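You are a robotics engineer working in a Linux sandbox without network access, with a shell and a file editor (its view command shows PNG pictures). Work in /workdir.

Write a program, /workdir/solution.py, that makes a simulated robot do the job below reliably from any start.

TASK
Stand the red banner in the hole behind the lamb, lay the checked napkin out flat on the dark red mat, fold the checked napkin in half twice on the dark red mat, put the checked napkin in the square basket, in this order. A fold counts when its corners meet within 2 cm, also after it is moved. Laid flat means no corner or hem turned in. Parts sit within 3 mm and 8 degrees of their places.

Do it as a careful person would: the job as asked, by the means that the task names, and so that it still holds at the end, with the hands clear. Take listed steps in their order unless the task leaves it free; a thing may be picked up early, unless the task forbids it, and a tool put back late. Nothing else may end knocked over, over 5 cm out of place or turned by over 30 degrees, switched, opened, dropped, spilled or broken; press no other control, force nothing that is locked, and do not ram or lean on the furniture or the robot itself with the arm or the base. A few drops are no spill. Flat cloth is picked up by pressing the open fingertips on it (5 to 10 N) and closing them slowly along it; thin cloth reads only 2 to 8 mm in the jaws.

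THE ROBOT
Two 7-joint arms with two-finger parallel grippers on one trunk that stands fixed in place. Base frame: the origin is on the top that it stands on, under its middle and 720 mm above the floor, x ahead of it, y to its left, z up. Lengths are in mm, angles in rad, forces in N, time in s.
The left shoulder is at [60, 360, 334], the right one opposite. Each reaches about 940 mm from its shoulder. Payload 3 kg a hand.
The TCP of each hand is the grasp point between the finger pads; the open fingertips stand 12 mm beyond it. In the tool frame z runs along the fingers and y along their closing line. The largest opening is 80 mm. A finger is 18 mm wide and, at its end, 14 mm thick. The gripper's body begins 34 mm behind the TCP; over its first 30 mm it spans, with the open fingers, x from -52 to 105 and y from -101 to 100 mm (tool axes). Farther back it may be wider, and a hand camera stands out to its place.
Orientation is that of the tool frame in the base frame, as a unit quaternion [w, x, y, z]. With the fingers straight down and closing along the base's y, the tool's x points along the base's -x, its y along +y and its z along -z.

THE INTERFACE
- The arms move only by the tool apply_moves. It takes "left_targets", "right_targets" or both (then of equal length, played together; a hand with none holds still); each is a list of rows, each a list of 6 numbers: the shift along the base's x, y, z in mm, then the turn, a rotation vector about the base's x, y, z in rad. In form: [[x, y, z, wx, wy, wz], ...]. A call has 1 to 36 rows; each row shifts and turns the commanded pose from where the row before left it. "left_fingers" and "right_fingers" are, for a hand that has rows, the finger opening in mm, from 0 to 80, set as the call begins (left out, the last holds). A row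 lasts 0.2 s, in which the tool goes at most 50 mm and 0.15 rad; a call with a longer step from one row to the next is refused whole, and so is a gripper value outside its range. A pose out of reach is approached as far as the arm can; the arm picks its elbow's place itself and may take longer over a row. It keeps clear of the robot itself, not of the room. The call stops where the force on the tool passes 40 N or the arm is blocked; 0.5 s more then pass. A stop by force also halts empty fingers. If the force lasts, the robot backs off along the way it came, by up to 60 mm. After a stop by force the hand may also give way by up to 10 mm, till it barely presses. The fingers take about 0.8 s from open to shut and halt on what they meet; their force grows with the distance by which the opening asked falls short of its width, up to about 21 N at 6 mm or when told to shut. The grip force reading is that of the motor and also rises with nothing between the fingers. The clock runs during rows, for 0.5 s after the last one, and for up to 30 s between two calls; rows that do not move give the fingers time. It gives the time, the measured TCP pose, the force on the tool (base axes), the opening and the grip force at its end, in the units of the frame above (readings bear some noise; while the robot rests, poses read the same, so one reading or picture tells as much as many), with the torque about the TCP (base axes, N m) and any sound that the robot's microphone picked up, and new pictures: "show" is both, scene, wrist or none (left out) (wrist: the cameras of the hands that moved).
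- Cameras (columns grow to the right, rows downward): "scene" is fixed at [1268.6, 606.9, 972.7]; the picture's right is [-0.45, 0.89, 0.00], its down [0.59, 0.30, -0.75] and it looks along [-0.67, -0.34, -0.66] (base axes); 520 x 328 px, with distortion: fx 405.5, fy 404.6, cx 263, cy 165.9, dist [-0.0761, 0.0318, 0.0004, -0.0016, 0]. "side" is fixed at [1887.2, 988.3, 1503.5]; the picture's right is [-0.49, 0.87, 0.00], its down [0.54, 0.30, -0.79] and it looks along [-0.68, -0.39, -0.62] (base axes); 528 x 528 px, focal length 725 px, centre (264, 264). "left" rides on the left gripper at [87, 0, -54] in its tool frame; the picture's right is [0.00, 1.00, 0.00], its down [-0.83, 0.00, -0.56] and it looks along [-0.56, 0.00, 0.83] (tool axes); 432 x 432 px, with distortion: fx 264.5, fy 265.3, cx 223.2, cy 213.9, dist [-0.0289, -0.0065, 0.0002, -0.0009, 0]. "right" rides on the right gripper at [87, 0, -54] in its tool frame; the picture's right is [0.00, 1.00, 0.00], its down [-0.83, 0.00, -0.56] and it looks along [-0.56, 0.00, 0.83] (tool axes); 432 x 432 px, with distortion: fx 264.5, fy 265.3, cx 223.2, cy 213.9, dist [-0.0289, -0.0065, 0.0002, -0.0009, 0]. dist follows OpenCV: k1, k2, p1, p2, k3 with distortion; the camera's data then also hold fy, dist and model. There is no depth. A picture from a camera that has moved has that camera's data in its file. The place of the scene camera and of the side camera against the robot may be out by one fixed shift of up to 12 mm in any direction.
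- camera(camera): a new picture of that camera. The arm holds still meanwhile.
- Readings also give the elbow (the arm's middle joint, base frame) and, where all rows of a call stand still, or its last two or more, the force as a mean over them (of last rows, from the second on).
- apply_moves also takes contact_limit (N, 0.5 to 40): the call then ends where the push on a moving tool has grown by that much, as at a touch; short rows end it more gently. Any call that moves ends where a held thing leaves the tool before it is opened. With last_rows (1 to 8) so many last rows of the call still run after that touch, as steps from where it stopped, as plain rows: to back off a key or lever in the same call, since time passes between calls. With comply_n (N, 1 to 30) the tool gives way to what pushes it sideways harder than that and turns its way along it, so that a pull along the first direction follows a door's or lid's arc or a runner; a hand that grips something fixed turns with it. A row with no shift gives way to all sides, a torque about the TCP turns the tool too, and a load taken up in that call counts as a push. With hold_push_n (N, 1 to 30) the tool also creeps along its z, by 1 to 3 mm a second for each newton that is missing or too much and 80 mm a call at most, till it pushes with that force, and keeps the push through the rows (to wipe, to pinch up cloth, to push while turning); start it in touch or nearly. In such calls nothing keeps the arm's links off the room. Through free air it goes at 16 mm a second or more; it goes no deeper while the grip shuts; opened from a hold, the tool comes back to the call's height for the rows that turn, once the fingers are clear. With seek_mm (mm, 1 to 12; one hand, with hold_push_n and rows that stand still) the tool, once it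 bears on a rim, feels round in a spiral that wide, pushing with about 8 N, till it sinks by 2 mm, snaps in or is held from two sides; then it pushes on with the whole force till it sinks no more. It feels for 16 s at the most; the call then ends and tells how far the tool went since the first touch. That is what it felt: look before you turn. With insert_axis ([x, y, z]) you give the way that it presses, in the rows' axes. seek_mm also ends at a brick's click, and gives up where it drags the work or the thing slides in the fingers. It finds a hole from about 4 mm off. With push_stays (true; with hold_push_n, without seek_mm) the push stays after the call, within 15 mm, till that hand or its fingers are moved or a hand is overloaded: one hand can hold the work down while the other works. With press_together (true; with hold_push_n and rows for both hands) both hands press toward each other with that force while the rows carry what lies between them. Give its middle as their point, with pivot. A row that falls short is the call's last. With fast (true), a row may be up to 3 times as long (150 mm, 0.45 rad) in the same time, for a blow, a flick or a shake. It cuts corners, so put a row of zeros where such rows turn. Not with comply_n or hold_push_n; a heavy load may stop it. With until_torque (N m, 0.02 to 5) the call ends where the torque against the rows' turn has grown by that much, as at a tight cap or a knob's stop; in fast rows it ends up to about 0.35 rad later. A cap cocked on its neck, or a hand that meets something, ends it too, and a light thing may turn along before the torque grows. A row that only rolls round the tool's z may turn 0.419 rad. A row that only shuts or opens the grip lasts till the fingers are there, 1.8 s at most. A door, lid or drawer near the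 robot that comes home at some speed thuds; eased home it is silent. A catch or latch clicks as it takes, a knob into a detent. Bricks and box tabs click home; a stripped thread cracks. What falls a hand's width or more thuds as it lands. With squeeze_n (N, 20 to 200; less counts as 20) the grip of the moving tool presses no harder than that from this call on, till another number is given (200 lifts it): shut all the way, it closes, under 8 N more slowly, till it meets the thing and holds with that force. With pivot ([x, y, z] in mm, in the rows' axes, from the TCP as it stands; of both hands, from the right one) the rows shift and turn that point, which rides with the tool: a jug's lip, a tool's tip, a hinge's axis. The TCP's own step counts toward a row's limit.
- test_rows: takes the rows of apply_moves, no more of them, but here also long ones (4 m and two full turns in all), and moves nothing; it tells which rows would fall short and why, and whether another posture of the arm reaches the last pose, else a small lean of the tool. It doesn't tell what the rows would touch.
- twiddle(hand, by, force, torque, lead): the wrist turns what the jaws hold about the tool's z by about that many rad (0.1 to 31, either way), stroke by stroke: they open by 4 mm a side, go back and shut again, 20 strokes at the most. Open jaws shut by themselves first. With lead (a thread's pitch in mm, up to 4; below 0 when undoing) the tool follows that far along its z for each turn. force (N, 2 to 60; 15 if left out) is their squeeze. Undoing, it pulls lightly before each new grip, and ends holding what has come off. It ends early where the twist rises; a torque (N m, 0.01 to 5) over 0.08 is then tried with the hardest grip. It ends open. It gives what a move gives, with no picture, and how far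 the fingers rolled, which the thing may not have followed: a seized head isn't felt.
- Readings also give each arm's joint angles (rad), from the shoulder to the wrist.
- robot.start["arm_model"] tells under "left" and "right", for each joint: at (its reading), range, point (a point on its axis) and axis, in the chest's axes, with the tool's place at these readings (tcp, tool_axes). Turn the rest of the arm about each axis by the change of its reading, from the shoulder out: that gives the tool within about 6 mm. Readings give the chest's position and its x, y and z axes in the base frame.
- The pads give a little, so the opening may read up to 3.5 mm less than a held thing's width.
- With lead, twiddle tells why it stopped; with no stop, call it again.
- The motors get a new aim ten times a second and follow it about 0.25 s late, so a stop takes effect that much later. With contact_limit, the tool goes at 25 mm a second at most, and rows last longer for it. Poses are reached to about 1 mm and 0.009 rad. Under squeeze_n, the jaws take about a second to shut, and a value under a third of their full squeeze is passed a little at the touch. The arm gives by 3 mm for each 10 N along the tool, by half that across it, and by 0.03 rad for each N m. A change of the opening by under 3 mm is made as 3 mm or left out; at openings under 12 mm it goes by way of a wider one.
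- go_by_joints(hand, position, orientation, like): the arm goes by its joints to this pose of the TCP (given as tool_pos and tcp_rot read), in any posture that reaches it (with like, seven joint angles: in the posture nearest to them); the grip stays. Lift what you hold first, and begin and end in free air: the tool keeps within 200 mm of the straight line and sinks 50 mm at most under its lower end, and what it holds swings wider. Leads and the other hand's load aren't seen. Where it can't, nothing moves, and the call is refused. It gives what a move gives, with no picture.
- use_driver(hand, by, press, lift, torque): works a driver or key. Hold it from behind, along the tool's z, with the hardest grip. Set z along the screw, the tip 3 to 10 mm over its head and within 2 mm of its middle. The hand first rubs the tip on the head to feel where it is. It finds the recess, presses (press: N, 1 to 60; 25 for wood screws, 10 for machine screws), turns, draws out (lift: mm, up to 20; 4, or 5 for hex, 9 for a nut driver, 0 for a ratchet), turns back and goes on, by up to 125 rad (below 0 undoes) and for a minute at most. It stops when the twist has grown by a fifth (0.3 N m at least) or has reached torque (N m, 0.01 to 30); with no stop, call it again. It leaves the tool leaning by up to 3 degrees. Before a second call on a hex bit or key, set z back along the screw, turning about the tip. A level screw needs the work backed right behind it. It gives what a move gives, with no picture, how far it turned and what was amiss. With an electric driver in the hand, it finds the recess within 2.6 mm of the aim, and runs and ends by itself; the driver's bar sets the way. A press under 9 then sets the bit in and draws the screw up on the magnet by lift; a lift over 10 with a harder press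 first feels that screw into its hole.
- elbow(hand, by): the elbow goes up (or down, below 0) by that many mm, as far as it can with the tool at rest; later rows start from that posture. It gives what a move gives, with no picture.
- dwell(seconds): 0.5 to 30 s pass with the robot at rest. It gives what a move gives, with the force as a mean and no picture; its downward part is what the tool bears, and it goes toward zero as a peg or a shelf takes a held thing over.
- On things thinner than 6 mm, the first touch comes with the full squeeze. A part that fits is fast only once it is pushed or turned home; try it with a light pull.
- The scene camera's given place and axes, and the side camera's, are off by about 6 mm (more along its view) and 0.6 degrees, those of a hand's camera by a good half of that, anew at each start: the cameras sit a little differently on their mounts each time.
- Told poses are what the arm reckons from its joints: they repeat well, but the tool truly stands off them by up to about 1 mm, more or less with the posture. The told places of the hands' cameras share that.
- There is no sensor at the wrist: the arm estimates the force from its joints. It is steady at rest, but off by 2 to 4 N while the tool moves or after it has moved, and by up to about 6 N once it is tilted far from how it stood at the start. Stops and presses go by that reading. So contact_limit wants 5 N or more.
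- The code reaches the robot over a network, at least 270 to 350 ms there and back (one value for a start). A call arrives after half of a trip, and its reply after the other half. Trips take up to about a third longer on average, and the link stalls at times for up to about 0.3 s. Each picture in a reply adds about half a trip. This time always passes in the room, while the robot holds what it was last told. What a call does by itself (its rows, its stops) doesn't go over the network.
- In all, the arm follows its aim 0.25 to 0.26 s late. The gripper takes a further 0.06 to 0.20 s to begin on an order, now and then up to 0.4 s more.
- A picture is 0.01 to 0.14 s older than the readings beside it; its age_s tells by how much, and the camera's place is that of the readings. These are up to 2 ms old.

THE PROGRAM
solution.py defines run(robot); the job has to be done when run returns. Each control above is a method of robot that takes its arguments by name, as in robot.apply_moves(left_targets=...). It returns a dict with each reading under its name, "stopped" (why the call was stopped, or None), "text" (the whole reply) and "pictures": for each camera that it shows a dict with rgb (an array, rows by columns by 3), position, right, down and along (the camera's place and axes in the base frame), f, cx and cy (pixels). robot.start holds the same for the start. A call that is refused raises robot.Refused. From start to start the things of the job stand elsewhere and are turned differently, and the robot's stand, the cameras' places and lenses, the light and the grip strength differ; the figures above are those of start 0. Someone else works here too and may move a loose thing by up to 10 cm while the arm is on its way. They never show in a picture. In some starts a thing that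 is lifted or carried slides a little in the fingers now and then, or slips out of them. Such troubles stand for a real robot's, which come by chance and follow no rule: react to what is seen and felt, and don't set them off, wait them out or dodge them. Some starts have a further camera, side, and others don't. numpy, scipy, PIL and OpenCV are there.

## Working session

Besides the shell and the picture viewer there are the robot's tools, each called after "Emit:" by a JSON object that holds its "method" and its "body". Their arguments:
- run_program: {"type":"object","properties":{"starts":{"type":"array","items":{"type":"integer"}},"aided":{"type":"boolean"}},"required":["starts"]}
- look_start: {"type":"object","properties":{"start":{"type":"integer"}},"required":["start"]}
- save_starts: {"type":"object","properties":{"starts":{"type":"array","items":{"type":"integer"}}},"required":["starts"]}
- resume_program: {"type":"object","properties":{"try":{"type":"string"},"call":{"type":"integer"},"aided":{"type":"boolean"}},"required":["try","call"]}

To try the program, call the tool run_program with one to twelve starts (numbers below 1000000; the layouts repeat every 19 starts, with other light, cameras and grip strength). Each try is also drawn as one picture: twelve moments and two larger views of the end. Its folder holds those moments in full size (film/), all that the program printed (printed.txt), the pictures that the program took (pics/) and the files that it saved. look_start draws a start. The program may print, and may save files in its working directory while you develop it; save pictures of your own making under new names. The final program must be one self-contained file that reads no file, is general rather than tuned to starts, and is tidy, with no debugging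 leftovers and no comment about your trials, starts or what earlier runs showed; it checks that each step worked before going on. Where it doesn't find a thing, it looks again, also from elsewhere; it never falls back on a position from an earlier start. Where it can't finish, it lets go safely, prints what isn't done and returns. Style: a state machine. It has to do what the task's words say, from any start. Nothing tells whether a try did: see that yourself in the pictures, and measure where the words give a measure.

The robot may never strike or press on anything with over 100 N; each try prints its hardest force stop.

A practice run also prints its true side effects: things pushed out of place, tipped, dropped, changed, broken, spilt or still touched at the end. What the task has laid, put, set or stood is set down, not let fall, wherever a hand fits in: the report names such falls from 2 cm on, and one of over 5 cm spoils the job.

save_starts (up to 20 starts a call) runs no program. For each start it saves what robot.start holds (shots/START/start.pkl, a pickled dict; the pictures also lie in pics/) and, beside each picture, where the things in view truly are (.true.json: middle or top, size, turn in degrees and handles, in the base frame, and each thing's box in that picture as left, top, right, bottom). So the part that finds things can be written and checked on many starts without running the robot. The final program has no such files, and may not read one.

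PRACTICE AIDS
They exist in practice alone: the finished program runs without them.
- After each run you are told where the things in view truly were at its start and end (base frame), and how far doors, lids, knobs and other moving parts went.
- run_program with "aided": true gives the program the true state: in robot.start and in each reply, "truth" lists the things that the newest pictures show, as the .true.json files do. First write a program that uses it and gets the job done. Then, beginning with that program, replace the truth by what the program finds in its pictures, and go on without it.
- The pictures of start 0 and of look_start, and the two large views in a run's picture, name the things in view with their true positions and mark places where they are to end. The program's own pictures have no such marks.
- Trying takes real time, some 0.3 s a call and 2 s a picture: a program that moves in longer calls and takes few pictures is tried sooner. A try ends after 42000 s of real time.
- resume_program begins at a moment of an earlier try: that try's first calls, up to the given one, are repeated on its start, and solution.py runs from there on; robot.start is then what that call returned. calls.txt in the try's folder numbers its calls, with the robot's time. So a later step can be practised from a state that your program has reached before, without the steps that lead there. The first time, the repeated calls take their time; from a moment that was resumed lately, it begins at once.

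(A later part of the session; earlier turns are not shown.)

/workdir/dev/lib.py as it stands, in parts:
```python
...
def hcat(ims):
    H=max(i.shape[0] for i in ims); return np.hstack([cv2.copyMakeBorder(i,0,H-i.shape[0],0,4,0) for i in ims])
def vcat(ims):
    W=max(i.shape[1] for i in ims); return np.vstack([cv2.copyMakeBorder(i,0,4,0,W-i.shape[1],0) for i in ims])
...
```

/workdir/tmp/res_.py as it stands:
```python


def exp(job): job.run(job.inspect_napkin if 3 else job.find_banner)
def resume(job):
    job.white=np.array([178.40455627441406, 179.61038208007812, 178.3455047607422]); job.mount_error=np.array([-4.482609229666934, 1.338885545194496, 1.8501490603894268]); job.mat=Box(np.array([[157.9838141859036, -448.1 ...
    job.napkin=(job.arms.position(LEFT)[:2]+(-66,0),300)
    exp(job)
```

```bash
cd /workdir; cat src/b_vision.py
```

```text
# ---------------------------------------------------------------- pictures

class View:
    """A picture of the left hand's camera with its geometry; the table's grey has colour 1, 1, 1."""

    def __init__(self, reply, white, mount_error):
        picture = reply['pictures'][LEFT]
        w, x, y, z = reply['left_tcp_rot']
        self.tool_rotation = Rotation.from_quat([x, y, z, w]).as_matrix()
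        self.tool_position = np.array(reply['left_tool_pos'], float)
        self.origin = np.array(picture['position'], float) + self.tool_rotation @ mount_error
        self.axes = np.array([picture['right'], picture['down'], picture['along']], float)
        self.focal = picture['f']
        self.lens = np.array([[self.focal, 0, picture['cx']],
                              [0, picture.get('fy') or self.focal, picture['cy']], [0, 0, 1.0]])
        dist = picture.get('dist')
        self.dist = np.zeros(5) if dist is None else np.array(dist, float)
        self.rgb = cv2.GaussianBlur((np.asarray(picture['rgb']) / white).astype(np.float32), (0, 0), 0.6)
        self.clear = self._past_fingers(reply['left_gripper_width'])

    def _past_fingers(self, opening):
        """The pixels that the hand itself does not hide."""
        clear = np.ones(self.rgb.shape[:2], np.uint8)
        half = opening / 2 - 4
        tips = np.array([[11.0, -half, 13.0], [11.0, half, 13.0]]) @ self.tool_rotation.T
        (left, row), (right, _) = self.pixel(self.tool_position + tips).astype(int)
        clear[row:, :left] = clear[row:, right:] = clear[row + 115:] = 0
        return clear

    def pixel(self, points):
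        local = (np.asarray(points, float) - self.origin) @ self.axes.T
        depth = np.maximum(local[..., 2], 1e-3)
        x, y = np.clip(local[..., 0] / depth, -3, 3), np.clip(local[..., 1] / depth, -3, 3)
        k1, k2, p1, p2, k3 = self.dist
        r2 = np.minimum(x * x + y * y, 2.0)
        gain = 1 + r2 * (k1 + r2 * (k2 + r2 * k3))
        bent = np.stack([x * gain + 2 * p1 * x * y + p2 * (r2 + 2 * x * x),
                         y * gain + 2 * p2 * x * y + p1 * (r2 + 2 * y * y)], -1)
        return bent * np.diag(self.lens)[:2] + self.lens[:2, 2]

    def ray(self, pixels):
        pixels = np.asarray(pixels, float)
        flat = cv2.undistortPoints(pixels.reshape(-1, 1, 2), self.lens, self.dist).reshape(-1, 2)
        rays = np.c_[flat, np.ones(len(flat))] @ self.axes
        return (rays / np.linalg.norm(rays, axis=1, keepdims=True)).reshape(pixels.shape[:-1] + (3,))

    def on_level(self, pixels, z):
        rays = self.ray(pixels)
        return self.origin + rays * (z - self.origin[2]) / np.minimum(rays[..., 2:], -1e-3)

    def scale(self, point):
        """Pixels per mm at a point."""
        return self.focal / max((point - self.origin) @ self.axes[2], 1.0)

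    def sample(self, grid):
        """The colours at a grid of points, and which of the points are in clear view."""
        u, v = np.moveaxis(self.pixel(grid).astype(np.float32), -1, 0)
        return (cv2.remap(self.rgb, u, v, cv2.INTER_LINEAR),
                cv2.remap(self.clear, u, v, cv2.INTER_NEAREST) > 0)


class Plan:
    """A square of a view, redrawn from straight above at the level of its centre."""

    def __init__(self, view, centre, half, cell=1.0):
        self.low, self.cell = np.asarray(centre[:2], float) - half, cell
        ticks = np.arange(0, 2 * half, cell)
        x, y = np.meshgrid(ticks + self.low[0], ticks + self.low[1])
        self.rgb, self.seen = view.sample(np.dstack([x, y, np.full_like(x, centre[2])]))

    def disc(self, diameter):
        size = int(diameter / self.cell) | 1
        return cv2.getStructuringElement(cv2.MORPH_ELLIPSE, (size, size))

    def closed(self, mask, diameter):
        return cv2.morphologyEx(mask.astype(np.uint8), cv2.MORPH_CLOSE, self.disc(diameter)) > 0

    def opened(self, mask, diameter):
        return cv2.morphologyEx(mask.astype(np.uint8), cv2.MORPH_OPEN, self.disc(diameter)) > 0

    def within(self, polygon):
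        mask = np.zeros(self.seen.shape, np.uint8)
        return cv2.fillPoly(mask, [np.round((polygon - self.low) / self.cell).astype(np.int32)], 1) > 0

    def outlines(self, mask):
        """The outlines of a mask's patches in the base frame, anticlockwise, the largest first."""
        found = cv2.findContours(mask.astype(np.uint8), cv2.RETR_EXTERNAL, cv2.CHAIN_APPROX_NONE)[0]
        found = sorted(found, key=cv2.contourArea, reverse=True)
        return [c[::-1, 0] * self.cell + self.low for c in found]


class Box:
    """The smallest rectangle round an outline; size[0] runs along yaw, which lies near the base's x."""

    def __init__(self, outline):
        self.yaw = nearest_turn(cv2.minAreaRect(outline.astype(np.float32))[2], 0, 90)
        self.axes = np.array([heading(self.yaw), heading(self.yaw + 90)])
        local = outline @ self.axes.T
        self.size = local.max(0) - local.min(0)
        self.centre = (local.max(0) + local.min(0)) / 2 @ self.axes

    def corners(self, margin=0.0):
        signs = np.array([[-1, -1], [1, -1], [1, 1], [-1, 1]])
        return self.centre + signs * (self.size / 2 + margin) @ self.axes

    def nearest(self, point, margin):
        half = self.size / 2 + margin
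        return self.centre + np.clip((point - self.centre) @ self.axes.T, -half, half) @ self.axes

    def holds(self, points, margin=0.0):
        return bool((np.abs((points - self.centre) @ self.axes.T) <= self.size / 2 + margin).all())


def area(outline):
    return cv2.contourArea(outline.astype(np.float32))


def channels(rgb):
    return np.moveaxis(rgb, -1, 0)


def is_red(rgb):
    r, g, b = channels(rgb)
    return (g < 0.55 * r) & (b < 0.6 * r) & (r > 0.12)


def is_green(rgb):
    r, g, b = channels(rgb)
    return (g > 1.25 * r) & (g > 1.5 * b) & (g > r + 0.06)


def is_yellow(rgb, dimmest=0.5):
    r, g, b = channels(rgb)
    return (g > 0.52 * r) & (g < r) & (b < 0.36 * g) & (r > dimmest)


def is_wood(rgb):
    r, g, b = channels(rgb)
    return (g > 0.55 * r) & (g < 0.92 * r) & (b < 0.7 * r) & (r > 0.5)


def is_brown(rgb):
    r, g, b = channels(rgb)
    return (g > 0.5 * r) & (g < 0.87 * r) & (b < 0.78 * r) & (r < 0.75)


def is_blue(rgb):
    r, _, b = channels(rgb)
    return b > 1.2 * r + 0.04


def patches(mask, least):
    """The pixels (column, row) of each connected patch of a mask, the largest first."""
    labels, _ = ndimage.label(mask)
    found = []
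    for number, (rows, columns) in enumerate(ndimage.find_objects(labels), 1):
        pixels = np.argwhere(labels[rows, columns] == number)[:, ::-1] + (columns.start, rows.start)
        if len(pixels) >= least:
            found.append(pixels)
    return sorted(found, key=len, reverse=True)


def triangulate(sightings):
    """The point nearest to the rays of some (view, pixel) pairs, and by how much they miss it."""
    across = [(np.eye(3) - np.outer(v.ray(p), v.ray(p)), v.origin) for v, p in sightings]
    point = np.linalg.lstsq(sum(m for m, _ in across), sum(m @ o for m, o in across), rcond=None)[0]
    return point, max(norm(m @ (point - o)) for m, o in across)


def table_colour(view):
    """The colour of the grey table under the camera, or None."""
    plan = Plan(view, at(view.origin, 0), 260, 4)
    colours = plan.rgb[plan.seen]
    colours = colours[(colours.min(1) > 0.55 * colours.max(1)) & (colours.min(1) > 45)]
    if len(colours) < 500:
        return None
    return np.median(colours / colours[:, 1:2], 0) * np.percentile(colours[:, 1], 60)


def find_mount_error(view):
    """How far the camera sits from its told place, from the open black pads seen against the mat."""
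    r, g, _ = channels(view.rgb)
    redness = r - g
    dark = (redness < 0.5 * np.median(redness[view.clear > 0])) & (g < 0.42)
    dark[:int(view.lens[1, 2]) + 40] = False
    pads = patches(ndimage.binary_opening(dark, np.ones((5, 5))), 1200)
    if len(pads) != 2:
        return None
    first, second = view.ray(sorted((p.mean(0) for p in pads), key=lambda p: p[0])) @ view.tool_rotation
    far = np.linalg.lstsq(np.c_[-first, second], [0, PADS_APART, 0], rcond=None)[0]
    camera = (view.origin - view.tool_position) @ view.tool_rotation
    error = PADS_IN_TOOL - camera - (first * far[0] + second * far[1]) / 2
    return error if norm(error) < 18 else None


def find_mat(view):
    """The box round as much of the mat as the view shows, or None."""
    plan = Plan(view, at(view.origin, MAT_TOP), 480, 2)
    outlines = plan.outlines(plan.opened(is_red(plan.rgb) & plan.seen, 24))
    if not outlines or area(outlines[0]) < 22000:
        return None
    return Box(outlines[0])


def find_basket(view):
    plan = Plan(view, at(view.origin, BASKET_RIM), 440, 2)
    wood = plan.closed(plan.opened(is_wood(plan.rgb) & plan.seen, 4), 22)
    for outline in plan.outlines(plan.opened(ndimage.binary_fill_holes(wood), 50)):
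        box = Box(outline)
        if np.abs(box.size - BASKET_SIDE).max() < 30:
            return box
    return None


def find_hole(view):
    """The mouth of the hole, a black disc in the lamb's green base, or None."""
    green = is_green(view.rgb)
    brightness = view.rgb[..., 1]
    dark = brightness < 0.45 * ndimage.grey_closing(brightness, 19)
    rows, columns = np.indices(green.shape)
    for pixels in patches(dark & (view.clear > 0), 8):
        centre = pixels.mean(0)
        radius = HOLE_RADIUS * view.scale(view.on_level(centre, HOLE_TOP))
        if not 0.3 < len(pixels) / (np.pi * radius ** 2) < 1.8:
            continue
        for _ in range(3):
            distance = np.hypot(columns - centre[0], rows - centre[1])
            ring = (distance > radius + 1.5) & (distance < radius + 3)
            weight = np.clip(0.8 - brightness / max(np.median(brightness[ring]), 0.01), 1e-6, 0.6)
            centre = np.array(ndimage.center_of_mass(weight * (distance < radius + 2.5))[::-1])
        if green[ring].mean() > 0.65 and dark[ring].mean() < 0.05:
            return view.on_level(centre, HOLE_TOP)
    return None


def find_lamb(view):
    """Roughly where the lamb's green base is, or None."""
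    plan = Plan(view, at(view.origin, HOLE_TOP), 440, 2)
    for outline in plan.outlines(plan.closed(is_green(plan.rgb) & plan.seen, 30)):
        box = Box(outline)
        if area(outline) > 700 and box.size.max() < 150 and box.size.min() < 85:
            return box.centre
    return None


def find_block(view):
    """Roughly where the dark block is that the banner first stands in, or None."""
    plan = Plan(view, at(view.origin, BLOCK_TOP), 440, 2)
    solid = plan.opened(plan.closed(plan.opened(is_brown(plan.rgb) & plan.seen, 10), 16), 26)
    for outline in plan.outlines(solid):
        box = Box(outline)
        if area(outline) > 1300 and box.size.max() < 95:
            return box.centre
    return None


def yellow_spots(view, near, z, reach):
    """The small yellow patches that would lie within reach of a place if they were at height z."""
    spots = []
    for pixels in patches(is_yellow(view.rgb) & (view.clear > 0), 12):
        place = view.on_level(pixels.mean(0), z)
        if np.ptp(pixels, axis=0).max() / view.scale(place) < 34 and norm(place[:2] - near[:2]) < reach:
            spots.append(pixels.mean(0))
    return spots


def find_ball(views, near):
    """The ball on top of an upright banner that stands at about a given place, or None."""
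    sightings = [(view, pixel) for view in views for pixel in yellow_spots(view, near, BALL_HEIGHT, 35)]
    fits = [triangulate(pair) for pair in combinations(sightings, 2) if pair[0][0] is not pair[1][0]]
    fits = [(miss + 0.3 * abs(point[2] - BALL_HEIGHT), point) for point, miss in fits]
    miss, point = min(fits, key=lambda fit: fit[0], default=(np.inf, None))
    return point if miss < 3.5 else None


def find_flag(views, ball):
    """The bearing of an upright banner's flag, from the yellow cross on it, or None."""
    offsets = [(view.on_level(pixel, CROSS_HEIGHT) - ball)[:2]
               for view in views for pixel in yellow_spots(view, ball, CROSS_HEIGHT, CROSS_OUT + 7)
               if norm(pixel - view.pixel(ball)) > 1.5 * BALL_RADIUS * view.scale(ball)]
    offsets = [offset for offset in offsets if norm(offset) > CROSS_OUT - 7]
    return bearing(np.mean(offsets, 0)) if offsets else None


def find_held_ball(view):
    """The pixel of the ball of a banner between the fingers, or None."""
    yellow = is_yellow(view.rgb, dimmest=0.15)
    yellow[:int(view.pixel(view.tool_position)[1]) - 40] = False
    depth = ndimage.distance_transform_edt(ndimage.binary_fill_holes(yellow))
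    if depth.max() < 12:
        return None
    return np.argwhere(depth > depth.max() - 1.5).mean(0)[::-1]


def find_foot(view):
    """The pixel of the middle of a held pole's foot, seen against the lamb's base, or None."""
    r, g, b = channels(view.rgb)
    wood = np.minimum(r, 1.4 * g) - b
    column, row = view.pixel(view.tool_position + view.tool_rotation @ [9, 0, 16]).astype(int)
    strip = np.zeros(wood.shape, bool)
    strip[:row, column - 26:column + 27] = True
    poles = [p for p in patches(strip & (wood > 0.3), 300) if p[:, 1].max() > row - 25]
    if not poles:
        return None
    top = poles[0][:, 1].min()
    middle = int(round(poles[0][poles[0][:, 1] < top + 8, 0].mean()))
    if top < 8:
        return None
    across = wood[top + 4:top + 9, middle - 9:middle + 10].mean(0)
    weight = np.clip(across / across.max() - 0.35, 0, 0.3)
    along = wood[top - 6:top + 7, middle - 1:middle + 2].mean(1)
    behind, level = along[:3].mean(), along[-3:].mean()
    if level < behind + 0.15 or weight[0] + weight[-1] > 0.2:
        return None
    end = top + 6.5 - np.clip((along - behind) / (level - behind) * 2 - 0.5, 0, 1).sum()
    radius = POLE_RADIUS * view.scale(view.tool_position - (POLE_LENGTH - GRIP_BELOW_BALL) * UP)
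    return np.array([middle + weight @ np.arange(-9, 10) / weight.sum(), end + radius])


def find_held_pole(view):
    """The foot and the upward axis of a pole that runs through the TCP, or None."""
    ball_pixel, foot_pixel = find_held_ball(view), find_foot(view)
    if ball_pixel is None or foot_pixel is None:
        return None
    to_ball, to_foot = view.ray([ball_pixel, foot_pixel])
    axis = UP
    for _ in range(8):
        ball = to_ball * np.linalg.lstsq(np.c_[to_ball, -axis], view.tool_position - view.origin, rcond=None)[0][0]
        along = ball @ to_foot
        foot = to_foot * (along + np.sqrt(max(POLE_LENGTH ** 2 - ball @ ball + along ** 2, 0)))
        axis = unit(ball - foot)
    return view.origin + foot, axis
```

```bash
cd /workdir; ls; cat mk.sh; cat dev/log.py; cat dev/res.py; cat dev/x30.py; ls -d */095* 2>/dev/null
```

```text
__pycache__
dev
mk.sh
pics
runs
shots
solution.py
src
start0
tmp
#!/bin/sh
# mk.sh 'DEV dict' [extra files]
cd /workdir; D="$1"; shift; { cat src/[a-z]_*.py; for f in "$@"; do cat $f; done; echo; echo "DEV = $D"; cat dev/log.py; } > solution.py; python3 -m py_compile solution.py


# ======== development only
import pickle, traceback, time
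_F = open('log.txt', 'w')
def LOG(*a): print(*a, file=_F, flush=True)
TR = {}; KEEP = []; STATE = ['']; NCALL = [0]
def _nap():
    t = TR.get('checked napkin')
    if not t: return ''
    C = np.array(t['own_corners']); d = lambda i, j: norm(C[i] - C[j])
    if max(d(*k) for k in combinations(range(4),2))<90: return 'nap Q%d c1=%s top%d rel3,2,1 %s' % (max(d(*k) for k in combinations(range(4),2)), '%d,%d,%d' % tuple(C[1]), t['top_z'], ' '.join('(%d,%d,%d)' % tuple(C[i]-C[0]) for i in (3,2,1)))
    if max(d(0,3),d(1,2))<90: return 'nap H c0=%s c1=%s top%d 3-0 %s 2-1 %s' % ('%d,%d,%d' % tuple(C[0]), '%d,%d,%d' % tuple(C[1]), t['top_z'], '(%d,%d,%d)' % tuple(C[3]-C[0]), '(%d,%d,%d)' % tuple(C[2]-C[1]))
    return 'nap %s top%d open%.2f d01,23,03,12,02,13=%s' % (' '.join('%d,%d,%d' % tuple(p) for p in C), t['top_z'], t['lies_open'], [round(d(*k)) for k in ((0,1),(2,3),(0,3),(1,2),(0,2),(1,3))])
def _short():
    t = TR.get('checked napkin')
    if not t: return ''
    C = np.array(t['own_corners']); D = sorted(round(norm(C[i] - C[j])) for i, j in combinations(range(4), 2))
    return '%.2f%s' % (t['lies_open'], '/%d' % D[-1] if D[-1] < 80 else '/%d,%d' % (D[0], D[1]) if D[1] < 60 else '')
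_send = Arms.send
def send(self, rows, fingers=None, **o):
    if DEV.get('pics') and STATE[0] in DEV['pics']: o['show'] = 'both'
    before = self.reply
    try: _send(self, rows, fingers, **o)
    finally:
        Q = self.reply; NCALL[0] += 1
        LOG('  #%d t%.0f' % (NCALL[0], Q['t']), ' | '.join('%s %s F%s w%.1f' % (h[0], Q[h + '_tool_pos'], [round(f) for f in Q[h + '_wrist_force']], Q[h + '_gripper_width']) for h in rows), Q['stopped'] or '', *[l for l in Q['text'].split('\n') if 'sound' in l or 'short' in l])
        if Q is not before and Q.get('pictures'):
            for t in Q.get('truth') or []:
                if 'centre' in t and t['name'] in ('checked napkin', 'easter banner', 'plaster lamb', 'square basket', 'banner block', 'dark red mat'):
                    old = TR.get(t['name']); TR[t['name']] = t
                    if t['name'] == 'checked napkin':
                        if not old or old['own_corners'] != t['own_corners']: LOG('     ', _nap())
                    elif not old or norm(np.subtract(old['centre'], t['centre'])) > 1.5: LOG('     ', t['name'], t['centre'], t['yaw'], t['tilt'], t['foot_top_z'])
            q = dict(Q); q['pictures'] = {k: v for k, v in Q['pictures'].items() if k == LEFT}; KEEP.append((NCALL[0], STATE[0], q))
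Arms.send = send
_elbow = Arms.raise_elbow
def elbow(self, h):
    b = self.reply; _elbow(self, h)
    if b is not self.reply: NCALL[0] += 1; LOG('  #%d elbow' % NCALL[0], h, b[h + '_joint angles'][2], self.reply[h + '_joint angles'][2], self.reply[h + '_tool_pos'])
Arms.raise_elbow = elbow
class Stop(BaseException): pass
TRACE = []
def _wrap(name):
    f = getattr(Job, name)
    def g(self):
        if name in DEV.get('stop', ()) and self.visits[name] >= DEV['stop'][name]: raise Stop
        STATE[0] = name; LOG('==', name, 'after call', NCALL[0])
        pickle.dump({k: v for k, v in vars(self).items() if k in ('white', 'mount_error', 'hole', 'ball', 'steps_done')} | {'mat': self.mat and self.mat.corners()}, open('state.pkl', 'wb'))
        try: return f(self)
        finally:
            if name in ('inspect_napkin', 'check_basket') and isinstance(self.napkin, Napkin):
                n = self.napkin; LOG('   seen share %.3f' % n.share, 'box', n.box.size.round(), 'sides', [(round(s.length), round(s.bend), round(s.first.angle)) for s in n.sides()], 'corners', [s.first.point.round().tolist() for s in n.sides()])
                TRACE.append('[%s]' % _short())
            elif name not in ('survey','take_banner','check_banner'): TRACE.append(name[:4])
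    g.__name__ = name; setattr(Job, name, g)
for _n in [n for n in vars(Job) if n.split('_')[0] in ('survey', 'find', 'take', 'plant', 'inspect', 'fetch', 'spread', 'fold', 'tow', 'raise', 'shake', 'open') or n in ('check_banner', 'check_basket')]: _wrap(_n)
CYCLE = [0]
def PAR(name, default):
    if '=' in name: LOG('   ', name); TRACE.append(name)
    V = DEV.get('V', [{}]); return V[CYCLE[0] % len(V)].get(name, DEV.get(name, default))
if 'V' in DEV:
    class _Many(dict):
        def get(self, k, d=None): return 90 if k == 'inspect_napkin' else 5 + 4 * len(DEV['V'])
    Job.VISITS = _Many(); _check = Job.check_basket
    def check_basket(self):
        if DEV.get('side'): self.look_aslant(at(self.basket.centre-70*heading(28),15),150,118)
        try: _check(self)
        except Setback as e: TRACE.append('NOTOK')
        LOG('   cycle', CYCLE[0]); CYCLE[0] += 1
        return self.inspect_napkin if CYCLE[0] < len(DEV['V']) else None
    Job.check_basket = check_basket
LAY = {0: {'plaster lamb': [226.0, 230.0], 'dark red mat': [447.0, -151.0], 'banner block': [432.0, 241.0]}, 1: {'plaster lamb': [292.0, 217.0], 'dark red mat': [414.0, -150.0], 'banner block': [433.0, 227.0]}, 2: {'plaster lamb': [277.0, 204.0], 'dark red mat': [414.0, -145.0], 'banner block': [406.0, 241.0]}, 3: {'plaster lamb': [225.0, 224.0], 'banner block': [433.0, 244.0], 'dark red mat': [419.0, -157.0]}, 4: {'plaster lamb': [275.0, 246.0], 'dark red mat': [438.0, -153.0], 'banner block': [438.0, 236.0]}, 5: {'plaster lamb': [269.0, 225.0], 'banner block': [438.0, 254.0], 'dark red mat': [398.0, -149.0]}, 6: {'plaster lamb': [268.0, 437.0], 'dark red mat': [394.0, 46.0]}, 7: {'plaster lamb': [273.0, 198.0], 'dark red mat': [402.0, -154.0], 'banner block': [405.0, 243.0]}, 8: {'plaster lamb': [288.0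, 199.0], 'dark red mat': [413.0, -155.0], 'banner block': [449.0, 230.0]}, 9: {'plaster lamb': [278.0, 445.0], 'dark red mat': [394.0, 48.0]}, 10: {'plaster lamb': [241.0, 214.0], 'banner block': [451.0, 239.0], 'dark red mat': [405.0, -152.0]}, 11: {'plaster lamb': [214.0, 226.0], 'dark red mat': [414.0, -150.0], 'banner block': [357.0, 249.0]}, 12: {'plaster lamb': [257.0, 237.0], 'banner block': [457.0, 228.0], 'dark red mat': [417.0, -155.0]}, 13: {'plaster lamb': [285.0, 226.0], 'banner block': [435.0, 232.0], 'dark red mat': [447.0, -157.0]}, 14: {'plaster lamb': [251.0, 217.0], 'banner block': [411.0, 229.0], 'dark red mat': [420.0, -154.0]}, 15: {'plaster lamb': [286.0, 211.0], 'banner block': [467.0, 235.0], 'dark red mat': [432.0, -155.0]}, 16: {'plaster lamb': [229.0, 228.0], 'banner block': [343.0, 251.0], 'dark red mat': [404.0, -149.0]}, 17: {'plaster lamb': [267.0, 217.0], 'dark red mat': [424.0, -152.0], 'banner block': [383.0, 232.0]}, 18: {'plaster lamb': [271.0, 226.0], 'dark red mat': [406.0, -148.0], 'banner block': [404.0, 245.0]}}
def run(robot):
    if 'R' in DEV:
        T = {t['name']: t['centre'][:2] for t in robot.start['truth'] if 'centre' in t}
        lay = min(LAY, key=lambda s: np.mean([norm(np.subtract(T[n], p)) for n, p in LAY[s].items() if n in T]))
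        DEV.update(DEV['R'][(lay - DEV['first']) % 19 % len(DEV['R'])]); TRACE.append(str(DEV['R'][(lay - DEV['first']) % 19 % len(DEV['R'])]).replace("'", '').replace(' ', ''))
        LOG('PARS', TRACE[-1])
    job = Job(robot); t0 = time.time()
    try:
        if 'resume' in DEV: DEV['resume'](job)
        else: job.run()
    except Stop: pass
    except Exception: print(traceback.format_exc()[-900:])
    print(*TRACE, 't=%.0f' % job.arms.reply['t'], 'real %.0f' % (time.time() - t0))
    pickle.dump((job.white, job.mount_error, job.mat and job.mat.corners(), KEEP), open('keep.pkl', 'wb'))
# res.py RUN START steps_done 'DEV extras' [files]: builds a solution that resumes with exp(job) (default: run from inspect_napkin)
import sys,pickle,subprocess,numpy as np
run,start,done=map(int,sys.argv[1:4]); w,e,mat,_=pickle.load(open('/workdir/runs/%03d_start%d/keep.pkl'%(run,start),'rb'))
open('/workdir/tmp/res_.py','w').write(f'''

def exp(job): job.run(job.inspect_napkin if {done} else job.find_banner)
def resume(job):
    job.white=np.array({w.tolist()}); job.mount_error=np.array({e.tolist()}); job.mat=Box(np.array({mat.tolist()})); job.steps_done={done}; job.hole=np.array({pickle.load(open('/workdir/runs/%03d_start%d/state.pkl'%(run,start),'rb'))['hole'].tolist()})
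    job.napkin=(job.arms.position(LEFT)[:2]+(-66,0),300)
    exp(job)
''')
subprocess.run(['/workdir/mk.sh',"{'resume':resume,%s}"%sys.argv[4],'tmp/res_.py']+sys.argv[5:])

LAND={'A':[(108,36),(98,25),(100,20),(100,16),(112,16)],'B':[(118,42),(104,26),(96,19),(96,16),(120,16)],
      'C':[(128,58),(102,26),(95,19),(95,16),(108,16)],'E':[(116,36),(104,25),(99,19),(99,16),(99,16)]}
_insp=Job.inspect_napkin
def inspect_napkin(self):
    nxt=_insp(self); n=self.visits['spread_napkin']; seq=DEV.get('seq','')
    if n<len(seq):
        DEV['land']=seq[n]
        if n and self.napkin.best_hem(0): self.trailing=0; return self.spread_napkin
    return nxt
Job.inspect_napkin=inspect_napkin
runs/095_start178
runs/095_start179
runs/095_start180
runs/095_start181
runs/095_start182
runs/095_start183
runs/095_start184
runs/095_start185
runs/095_start186
runs/095_start187
runs/095_start188
runs/095_start189
```

```bash
cd /workdir; for s in 182 184 188; do echo "#### $s"; awk '/== tow_to_basket/{f=1} f' runs/095_start$s/log.txt | cut -c1-220 | head -40; done
```

```text
#### 182
== tow_to_basket after call 119
  #120 t364 l [482.5, 329.8, 425.6] F[-2, -1, 0] w80.0 
  #121 t368 l [518.4, -15.6, 68.2] F[-2, 0, 0] w80.0 
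  #122 t371 l [474.8, 3.7, 199.0] F[0, 0, -1] w80.0 
  #123 t373 l [475.1, 3.3, 53.0] F[-1, 0, -2] w80.0 
  #124 t374 l [475.0, 3.6, 53.2] F[-1, 0, -2] w80.0 
  #125 t377 l [473.6, 3.8, 16.4] F[-1, 1, 4] w80.0 
  #126 t381 l [473.4, 4.2, 16.4] F[0, 0, 3] w3.7 
  #127 t382 l [473.3, 4.3, 26.1] F[1, 0, -1] w3.7 
      nap Q20 c1=460,8,32 top49 rel3,2,1 (6,-8,-8) (0,-4,4) (4,-14,12)
  #128 t390 l [634.9, 309.8, 25.9] F[-2, -2, -1] w3.7 
  #129 t395 l [559.2, 478.0, 25.6] F[2, -1, 0] w3.7 
  #130 t403 l [302.5, 379.8, 20.3] F[0, -1, 0] w3.7 
  #131 t404 l [302.4, 379.8, 20.2] F[-1, -1, -1] w43.7 
  #132 t409 l [310.8, 382.9, 66.0] F[0, -2, -2] w43.7 
  #133 t410 l [325.9, 397.0, 65.7] F[-1, 0, -1] w13.6 
  #134 t417 l [295.9, 379.6, 64.9] F[0, 0, -1] w13.6 
  #135 t419 l [295.9, 379.1, 78.9] F[1, 0, 0] w79.4  left hand out of reach, approached as far as the arm can: row 1 (row 1: the arm would meet the robot's body; short by 31.0 mm and 0.0 rad)
      nap Q35 c1=274,373,8 top39 rel3,2,1 (11,-34,0) (-9,-24,0) (-4,-21,2)
  #136 t420 l [295.9, 379.1, 78.9] F[1, 0, 0] w43.4 | r [480.2, -480.0, 299.7] F[-1, 0, -3] w44.0 
  #137 t422 l [296.0, 379.3, 79.7] F[0, 0, -1] w43.4  left hand out of reach, approached as far as the arm can: row 1 (row 1: joint 4 at its end (1 is at the shoulder); short by 10.0 mm and 0.0 rad)
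  #138 t423 l [295.9, 379.2, 79.7] F[0, 0, 0] w79.4 | r [480.2, -480.0, 299.6] F[-1, 0, -3] w80.0 
  #139 t424 l [296.8, 379.5, 81.9] F[-1, 0, 0] w79.4  left hand out of reach, approached as far as the arm can: row 1 (row 1: joint 4 at its end (1 is at the shoulder); short by 35.0 mm and 0.0 rad)
  #140 t425 l [296.8, 379.4, 81.9] F[-1, 0, 0] w79.4  left hand out of reach, approached as far as the arm can: row 1 (row 1: the arm would meet the robot's body; short by 44.0 mm and 0.0 rad)
== inspect_napkin after call 140
  #141 t431 l [598.5, -53.2, 211.9] F[-1, 1, 0] w79.4 
      nap Q35 c1=274,372,8 top39 rel3,2,1 (10,-34,0) (-9,-23,0) (-3,-20,2)
  #142 t435 l [480.9, 330.0, 426.3] F[-1, -1, 1] w79.4 
      square basket [360.0, 411.0, 15.0] -90.0 0 [0.0, 30.0]
  #143 t438 l [410.3, 396.3, 211.6] F[0, 1, 0] w79.4 
   seen share 0.225 box [152. 155.] sides [(132, 5, 98), (152, 11, 105), (147, 7, 97), (140, 7, 79)] corners [[392.0, 303.0], [471.0, 409.0], [345.0, 492.0], [267.0, 367.0]]
#### 184
== tow_to_basket after call 115
  #116 t359 l [482.6, 320.3, 425.8] F[-1, 1, -2] w79.8 
  #117 t364 l [503.2, -21.7, 67.9] F[-1, 1, 0] w79.8 
  #118 t366 l [474.1, -0.4, 198.5] F[0, 0, 0] w79.8 
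  #119 t368 l [474.1, -0.2, 52.6] F[0, 0, 1] w79.8 
  #120 t369 l [473.9, 0.0, 52.7] F[-1, 0, 1] w79.8 
  #121 t372 l [474.8, -0.1, 16.5] F[0, 0, 1] w79.8 stopped in row 10 (left hand): the force on the tool passed its limit at 40 N (the readings are from after the stop); the commanded pose is now the measured one
  #122 t374 l [474.9, -0.1, 16.5] F[0, 0, 1] w44.0 | r [480.3, -479.5, 300.0] F[-2, 2, -2] w44.2 
  #123 t375 l [474.7, -0.1, 90.2] F[-1, 0, 0] w43.7 
  #124 t377 l [474.9, -0.2, 90.1] F[-1, 0, 0] w79.8 | r [480.3, -479.4, 300.0] F[-2, 2, -2] w80.1 
  #125 t378 l [475.1, -0.1, 200.7] F[0, 0, 1] w79.8 
== inspect_napkin after call 125
  #126 t381 l [595.8, -59.9, 212.5] F[-2, 1, 0] w79.8 
      nap Q13 c1=457,12,8 top24 rel3,2,1 (-3,-7,0) (-5,-13,1) (-2,-12,3)
   seen share 0.256 box [158. 159.] sides [(151, 8, 106), (149, 9, 96), (161, 7, 80), (140, 3, 98)] corners [[597.0, -131.0], [604.0, 20.0], [455.0, 24.0], [456.0, -137.0]]
#### 188
== tow_to_basket after call 116
  #117 t356 l [482.9, 325.9, 425.7] F[1, 2, -3] w80.0 
  #118 t360 l [508.1, -19.7, 67.9] F[0, 3, 1] w80.0 
  #119 t363 l [477.4, 2.6, 198.4] F[0, 1, 1] w80.0 
  #120 t365 l [478.4, 2.2, 52.7] F[1, 2, 1] w80.0 
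  #121 t366 l [478.1, 2.4, 52.4] F[1, 2, 1] w80.0 
  #122 t369 l [476.9, 2.2, 16.5] F[-1, 4, 2] w80.0 
  #123 t373 l [476.9, 2.3, 16.6] F[-1, 4, 2] w3.5 
  #124 t374 l [477.2, 2.3, 26.7] F[0, 4, 0] w3.5 
      nap Q28 c1=474,-2,46 top46 rel3,2,1 (2,-5,-9) (-1,-2,-3) (7,-17,16)
  #125 t382 l [635.2, 327.8, 26.5] F[0, 0, 0] w3.1 
  #126 t387 l [556.9, 478.0, 26.3] F[0, 1, -2] w3.1 
  #127 t395 l [299.9, 381.4, 20.9] F[2, 1, -2] w3.1 
  #128 t396 l [300.1, 381.3, 20.9] F[2, 1, -2] w44.5 
  #129 t401 l [309.5, 385.1, 66.7] F[-1, 3, -1] w44.5 
  #130 t403 l [323.9, 397.6, 66.3] F[0, 3, -1] w14.4 
  #131 t409 l [294.1, 381.1, 65.8] F[-1, 2, -2] w14.4 
  #132 t411 l [294.7, 380.7, 76.5] F[-2, 3, 1] w79.6  left hand out of reach, approached as far as the arm can: row 1 (row 1: joint 4 at its end (1 is at the shoulder); short by 34.0 mm and 0.0 rad)
      nap Q13 c1=283,368,13 top40 rel3,2,1 (5,-4,0) (3,-3,2) (-3,4,7)
  #133 t413 l [294.7, 380.7, 76.5] F[-2, 3, 1] w43.7 | r [480.2, -480.0, 299.8] F[0, 2, -1] w43.7 
  #134 t414 l [295.3, 380.6, 78.0] F[-1, 3, 0] w43.7  left hand out of reach, approached as far as the arm can: row 1 (row 1: the arm would meet the robot's body; short by 12.0 mm and 0.0 rad)
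  #135 t415 l [295.3, 380.7, 78.0] F[-1, 3, 0] w79.6 | r [480.2, -480.0, 299.8] F[0, 2, -1] w80.0 
  #136 t416 l [295.0, 380.7, 79.0] F[0, 3, 0] w79.6  left hand out of reach, approached as far as the arm can: row 1 (row 1: joint 4 at its end (1 is at the shoulder); short by 40.0 mm and 0.0 rad)
  #137 t417 l [295.0, 380.7, 79.0] F[-1, 3, 0] w79.6  left hand out of reach, approached as far as the arm can: row 1 (row 1: joint 4 at its end (1 is at the shoulder); short by 44.0 mm and 0.0 rad)
== inspect_napkin after call 137
  #138 t426 l [601.6, -55.3, 211.3] F[0, 1, 0] w79.6 
      nap Q12 c1=281,318,13 top39 rel3,2,1 (4,-2,0) (3,-2,3) (-4,5,7)
      banner block [383.0, 226.0, 12.0] -77.0 0 [0.0, 24.0]
  #139 t429 l [482.3, 325.5, 425.9] F[0, 3, -2] w79.6 
      square basket [355.0, 368.0, 15.0] -86.0 0 [0.0, 30.0]
  #140 t432 l [412.5, 367.5, 212.2] F[0, 1, -2] w79.6 
   seen share 0.244 box [161. 152.] sides [(148, 13, 92), (148, 3, 105), (148, 6, 90), (144, 7, 70)] corners [[419.0, 282.0], [463.0, 423.0], [318.0, 455.0], [278.0, 312.0]]
```

```bash
cd /workdir; cat dev/iv.py; cat dev/fl.py; cat dev/ed.py; python3 dev/fl.py 95 | cut -c1-200 | head -60
```

```text
# iv.py RUN[:starts] [scale]: plan views of every inspection that differs from the one before
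from k import *
a=sys.argv[1].split(':'); run=int(a[0]); rows=[]; S=int((sys.argv+[0,0])[2] or 170)
for s in (map(int,a[1].split(',')) if len(a)>1 else starts(run)):
    k=K(run,s); ims=[]; L=open('/workdir/runs/%03d_start%d/log.txt'%(run,s)).read().split('\n')
    acts=[(int(l.split()[-1]),l.split()[1]) for l in L if l.startswith('==') and 'inspect' not in l and 'check_b' not in l]; shots={}
    for n,st,q in k.keep:
        if st in ('inspect_napkin','check_basket'): shots[([(0,'')]+[x for x in acts if x[0]<n])[-1]]=(n,q)
    for (c,name),(n,q) in shots.items():
        v=View(q,k.white,k.err); t=thing(q,'checked napkin'); N=find_napkin(v,[k.mat],5.3); c=N.box.centre if N else v.origin
        half=230 if N is None or N.box.size.max()>220 else 130
        P=Plan(v,at(c,5),half,1); im=u8(P.rgb)
        im=cv2.resize(np.ascontiguousarray(im.transpose(1,0,2)),(S,S),interpolation=cv2.INTER_AREA)
        if t:
            for i,p in enumerate(t['own_corners']): cv2.circle(im,tuple(((np.array(p[:2])-P.low)*S/2/half)[::-1].astype(int).tolist()),2,(0,255,0),-1)
        cv2.putText(im,'%s %d'%(name[:6],n),(3,12),0,0.4,(0,255,255),1); ims.append(im)
    for i in range(0,len(ims),10): rows.append(hcat(ims[i:i+10]))
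cv2.imwrite('/workdir/tmp/m.png',vcat(rows))
# fl.py RUN...: state after each fetch and spread
from k import *
for run in sys.argv[1:]:
  for s in starts(int(run)):
    L=open('/workdir/runs/%03d_start%d/log.txt'%(int(run),s)).read().split('\n'); act=''; out=[]
    for l in L:
        if l.startswith('==') and 'inspect' not in l: act=l.split()[1]
        if ' nap ' in l: nap=l.split()
        if 'seen share' in l and act[:4]=='spre' and nap[1][0] not in 'HQ':
            S=eval(l[l.index('sides')+6:l.index('corners')]); out.append('%s z%s b%s'%(nap[6][4:],','.join(c.split(',')[2] for c in nap[1:5]),','.join(str(x[1]) for x in S)))
        if 'seen share' in l and act=='fold_once': out.append('H'+nap[-1])
    print(s,L[0][5:] if L[0][:4]=='PARS' else '',' | '.join(out))
A,B,C,D=('/workdir/src/'+n for n in ('a_core.py','b_vision.py','c_cloth.py','d_job.py'))
def sub(f,a,b):
    s=open(f).read(); assert s.count(a)==1,(f,a,s.count(a)); open(f,'w').write(s.replace(a,b))
def span(f,a,z,b):
    s=open(f).read(); i=s.index(a); j=s.index(z,i+1); open(f,'w').write(s[:i]+b+s[j:])
178 {ir:22,on:4,seq:BCE} 1.00 z5,5,5,5 b4,12,9,5 | 1.00 z5,6,5,5 b9,6,8,6 | 0.93 z5,6,5,5 b18,14,10,14
179 {ir:22,on:6,seq:CEB} 0.98 z5,5,5,5 b23,11,7,8 | 0.92 z5,5,5,5 b11,10,6,10 | 0.91 z5,5,5,5 b6,14,10,8
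180 {ir:28,on:5,seq:EBC} 0.99 z5,5,16,5 b4,12,10,8 | 0.99 z4,5,16,5 b8,9,13,9 | 0.87 z5,5,17,5 b10,13,13,10
181 {ir:22,on:4,seq:BCE} 1.00 z5,17,11,5 b2,13,10,5 | 0.90 z5,19,10,5 b5,19,9,11 | 0.84 z5,19,5,5 b4,23,9,11
182 {ir:22,on:6,seq:CEB} 1.00 z5,6,5,5 b8,10,8,6 | 0.99 z5,6,5,5 b6,15,11,7 | 1.00 z5,7,5,5 b8,15,10,6 | H(-2,-2,-1)
183 {ir:28,on:5,seq:EBC} 1.00 z5,5,6,5 b9,13,7,10 | 0.96 z5,5,6,5 b14,11,8,13 | 0.84 z5,5,6,5 b11,11,7,18
184 {ir:22,on:4,seq:BCE} 1.00 z5,5,7,5 b7,15,9,8 | 0.96 z5,6,8,5 b14,10,7,9 | 1.00 z5,7,7,5 b7,12,8,5 | H(-3,-1,-2)
185 {ir:22,on:6,seq:CEB} 0.98 z5,15,11,5 b20,10,7,7 | 1.00 z5,16,5,5 b7,18,7,7 | 0.99 z5,16,5,5 b7,20,9,5
186 {ir:28,on:5,seq:EBC} 0.97 z5,18,5,5 b7,11,8,8 | 1.00 z5,5,5,5 b8,12,8,6 | 0.96 z5,8,5,5 b21,10,8,9
187 {ir:22,on:4,seq:BCE} 0.97 z5,5,5,5 b12,13,7,8 | 0.92 z5,5,5,5 b6,12,7,18 | 0.86 z5,5,5,5 b19,17,8,10
188 {ir:22,on:6,seq:CEB} 0.96 z5,5,5,5 b18,14,7,10 | 0.99 z5,6,5,5 b8,20,10,7 | 1.00 z5,8,5,5 b8,14,10,5 | H(-5,-2,0)
189 {ir:28,on:5,seq:EBC} 0.99 z5,5,5,5 b7,10,6,8 | 1.00 z5,5,5,4 b6,10,7,5 | 0.93 z5,6,5,6 b9,23,8,11
```

```bash
cd /workdir; python3 - <<'E'
import re
s=open('dev/iv.py').read()
s=s.replace("for i in range(0,len(ims),10): rows.append(hcat(ims[i:i+10]))","ims=eval('ims[%s]'%(sys.argv+[':']*3)[3]) if len(sys.argv)>3 else ims\n    for i in range(0,len(ims),10): rows.append(hcat(ims[i:i+10]))")
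s=s.replace("cv2.imwrite('/workdir/tmp/m.png',vcat(rows))","PER=int(sys.argv[4]) if len(sys.argv)>4 else 1\ncv2.imwrite('/workdir/tmp/m.png',vcat([hcat(rows[i:i+PER]) for i in range(0,len(rows),PER)]))")
s=s.replace("'%s %d'%(name[:6],n)","'%d %s %d'%(s,name[:6],n)")
open('dev/iv.py','w').write(s)
E
python3 dev/iv.py 95 190 1:5 2
```

```text
(no output)
```

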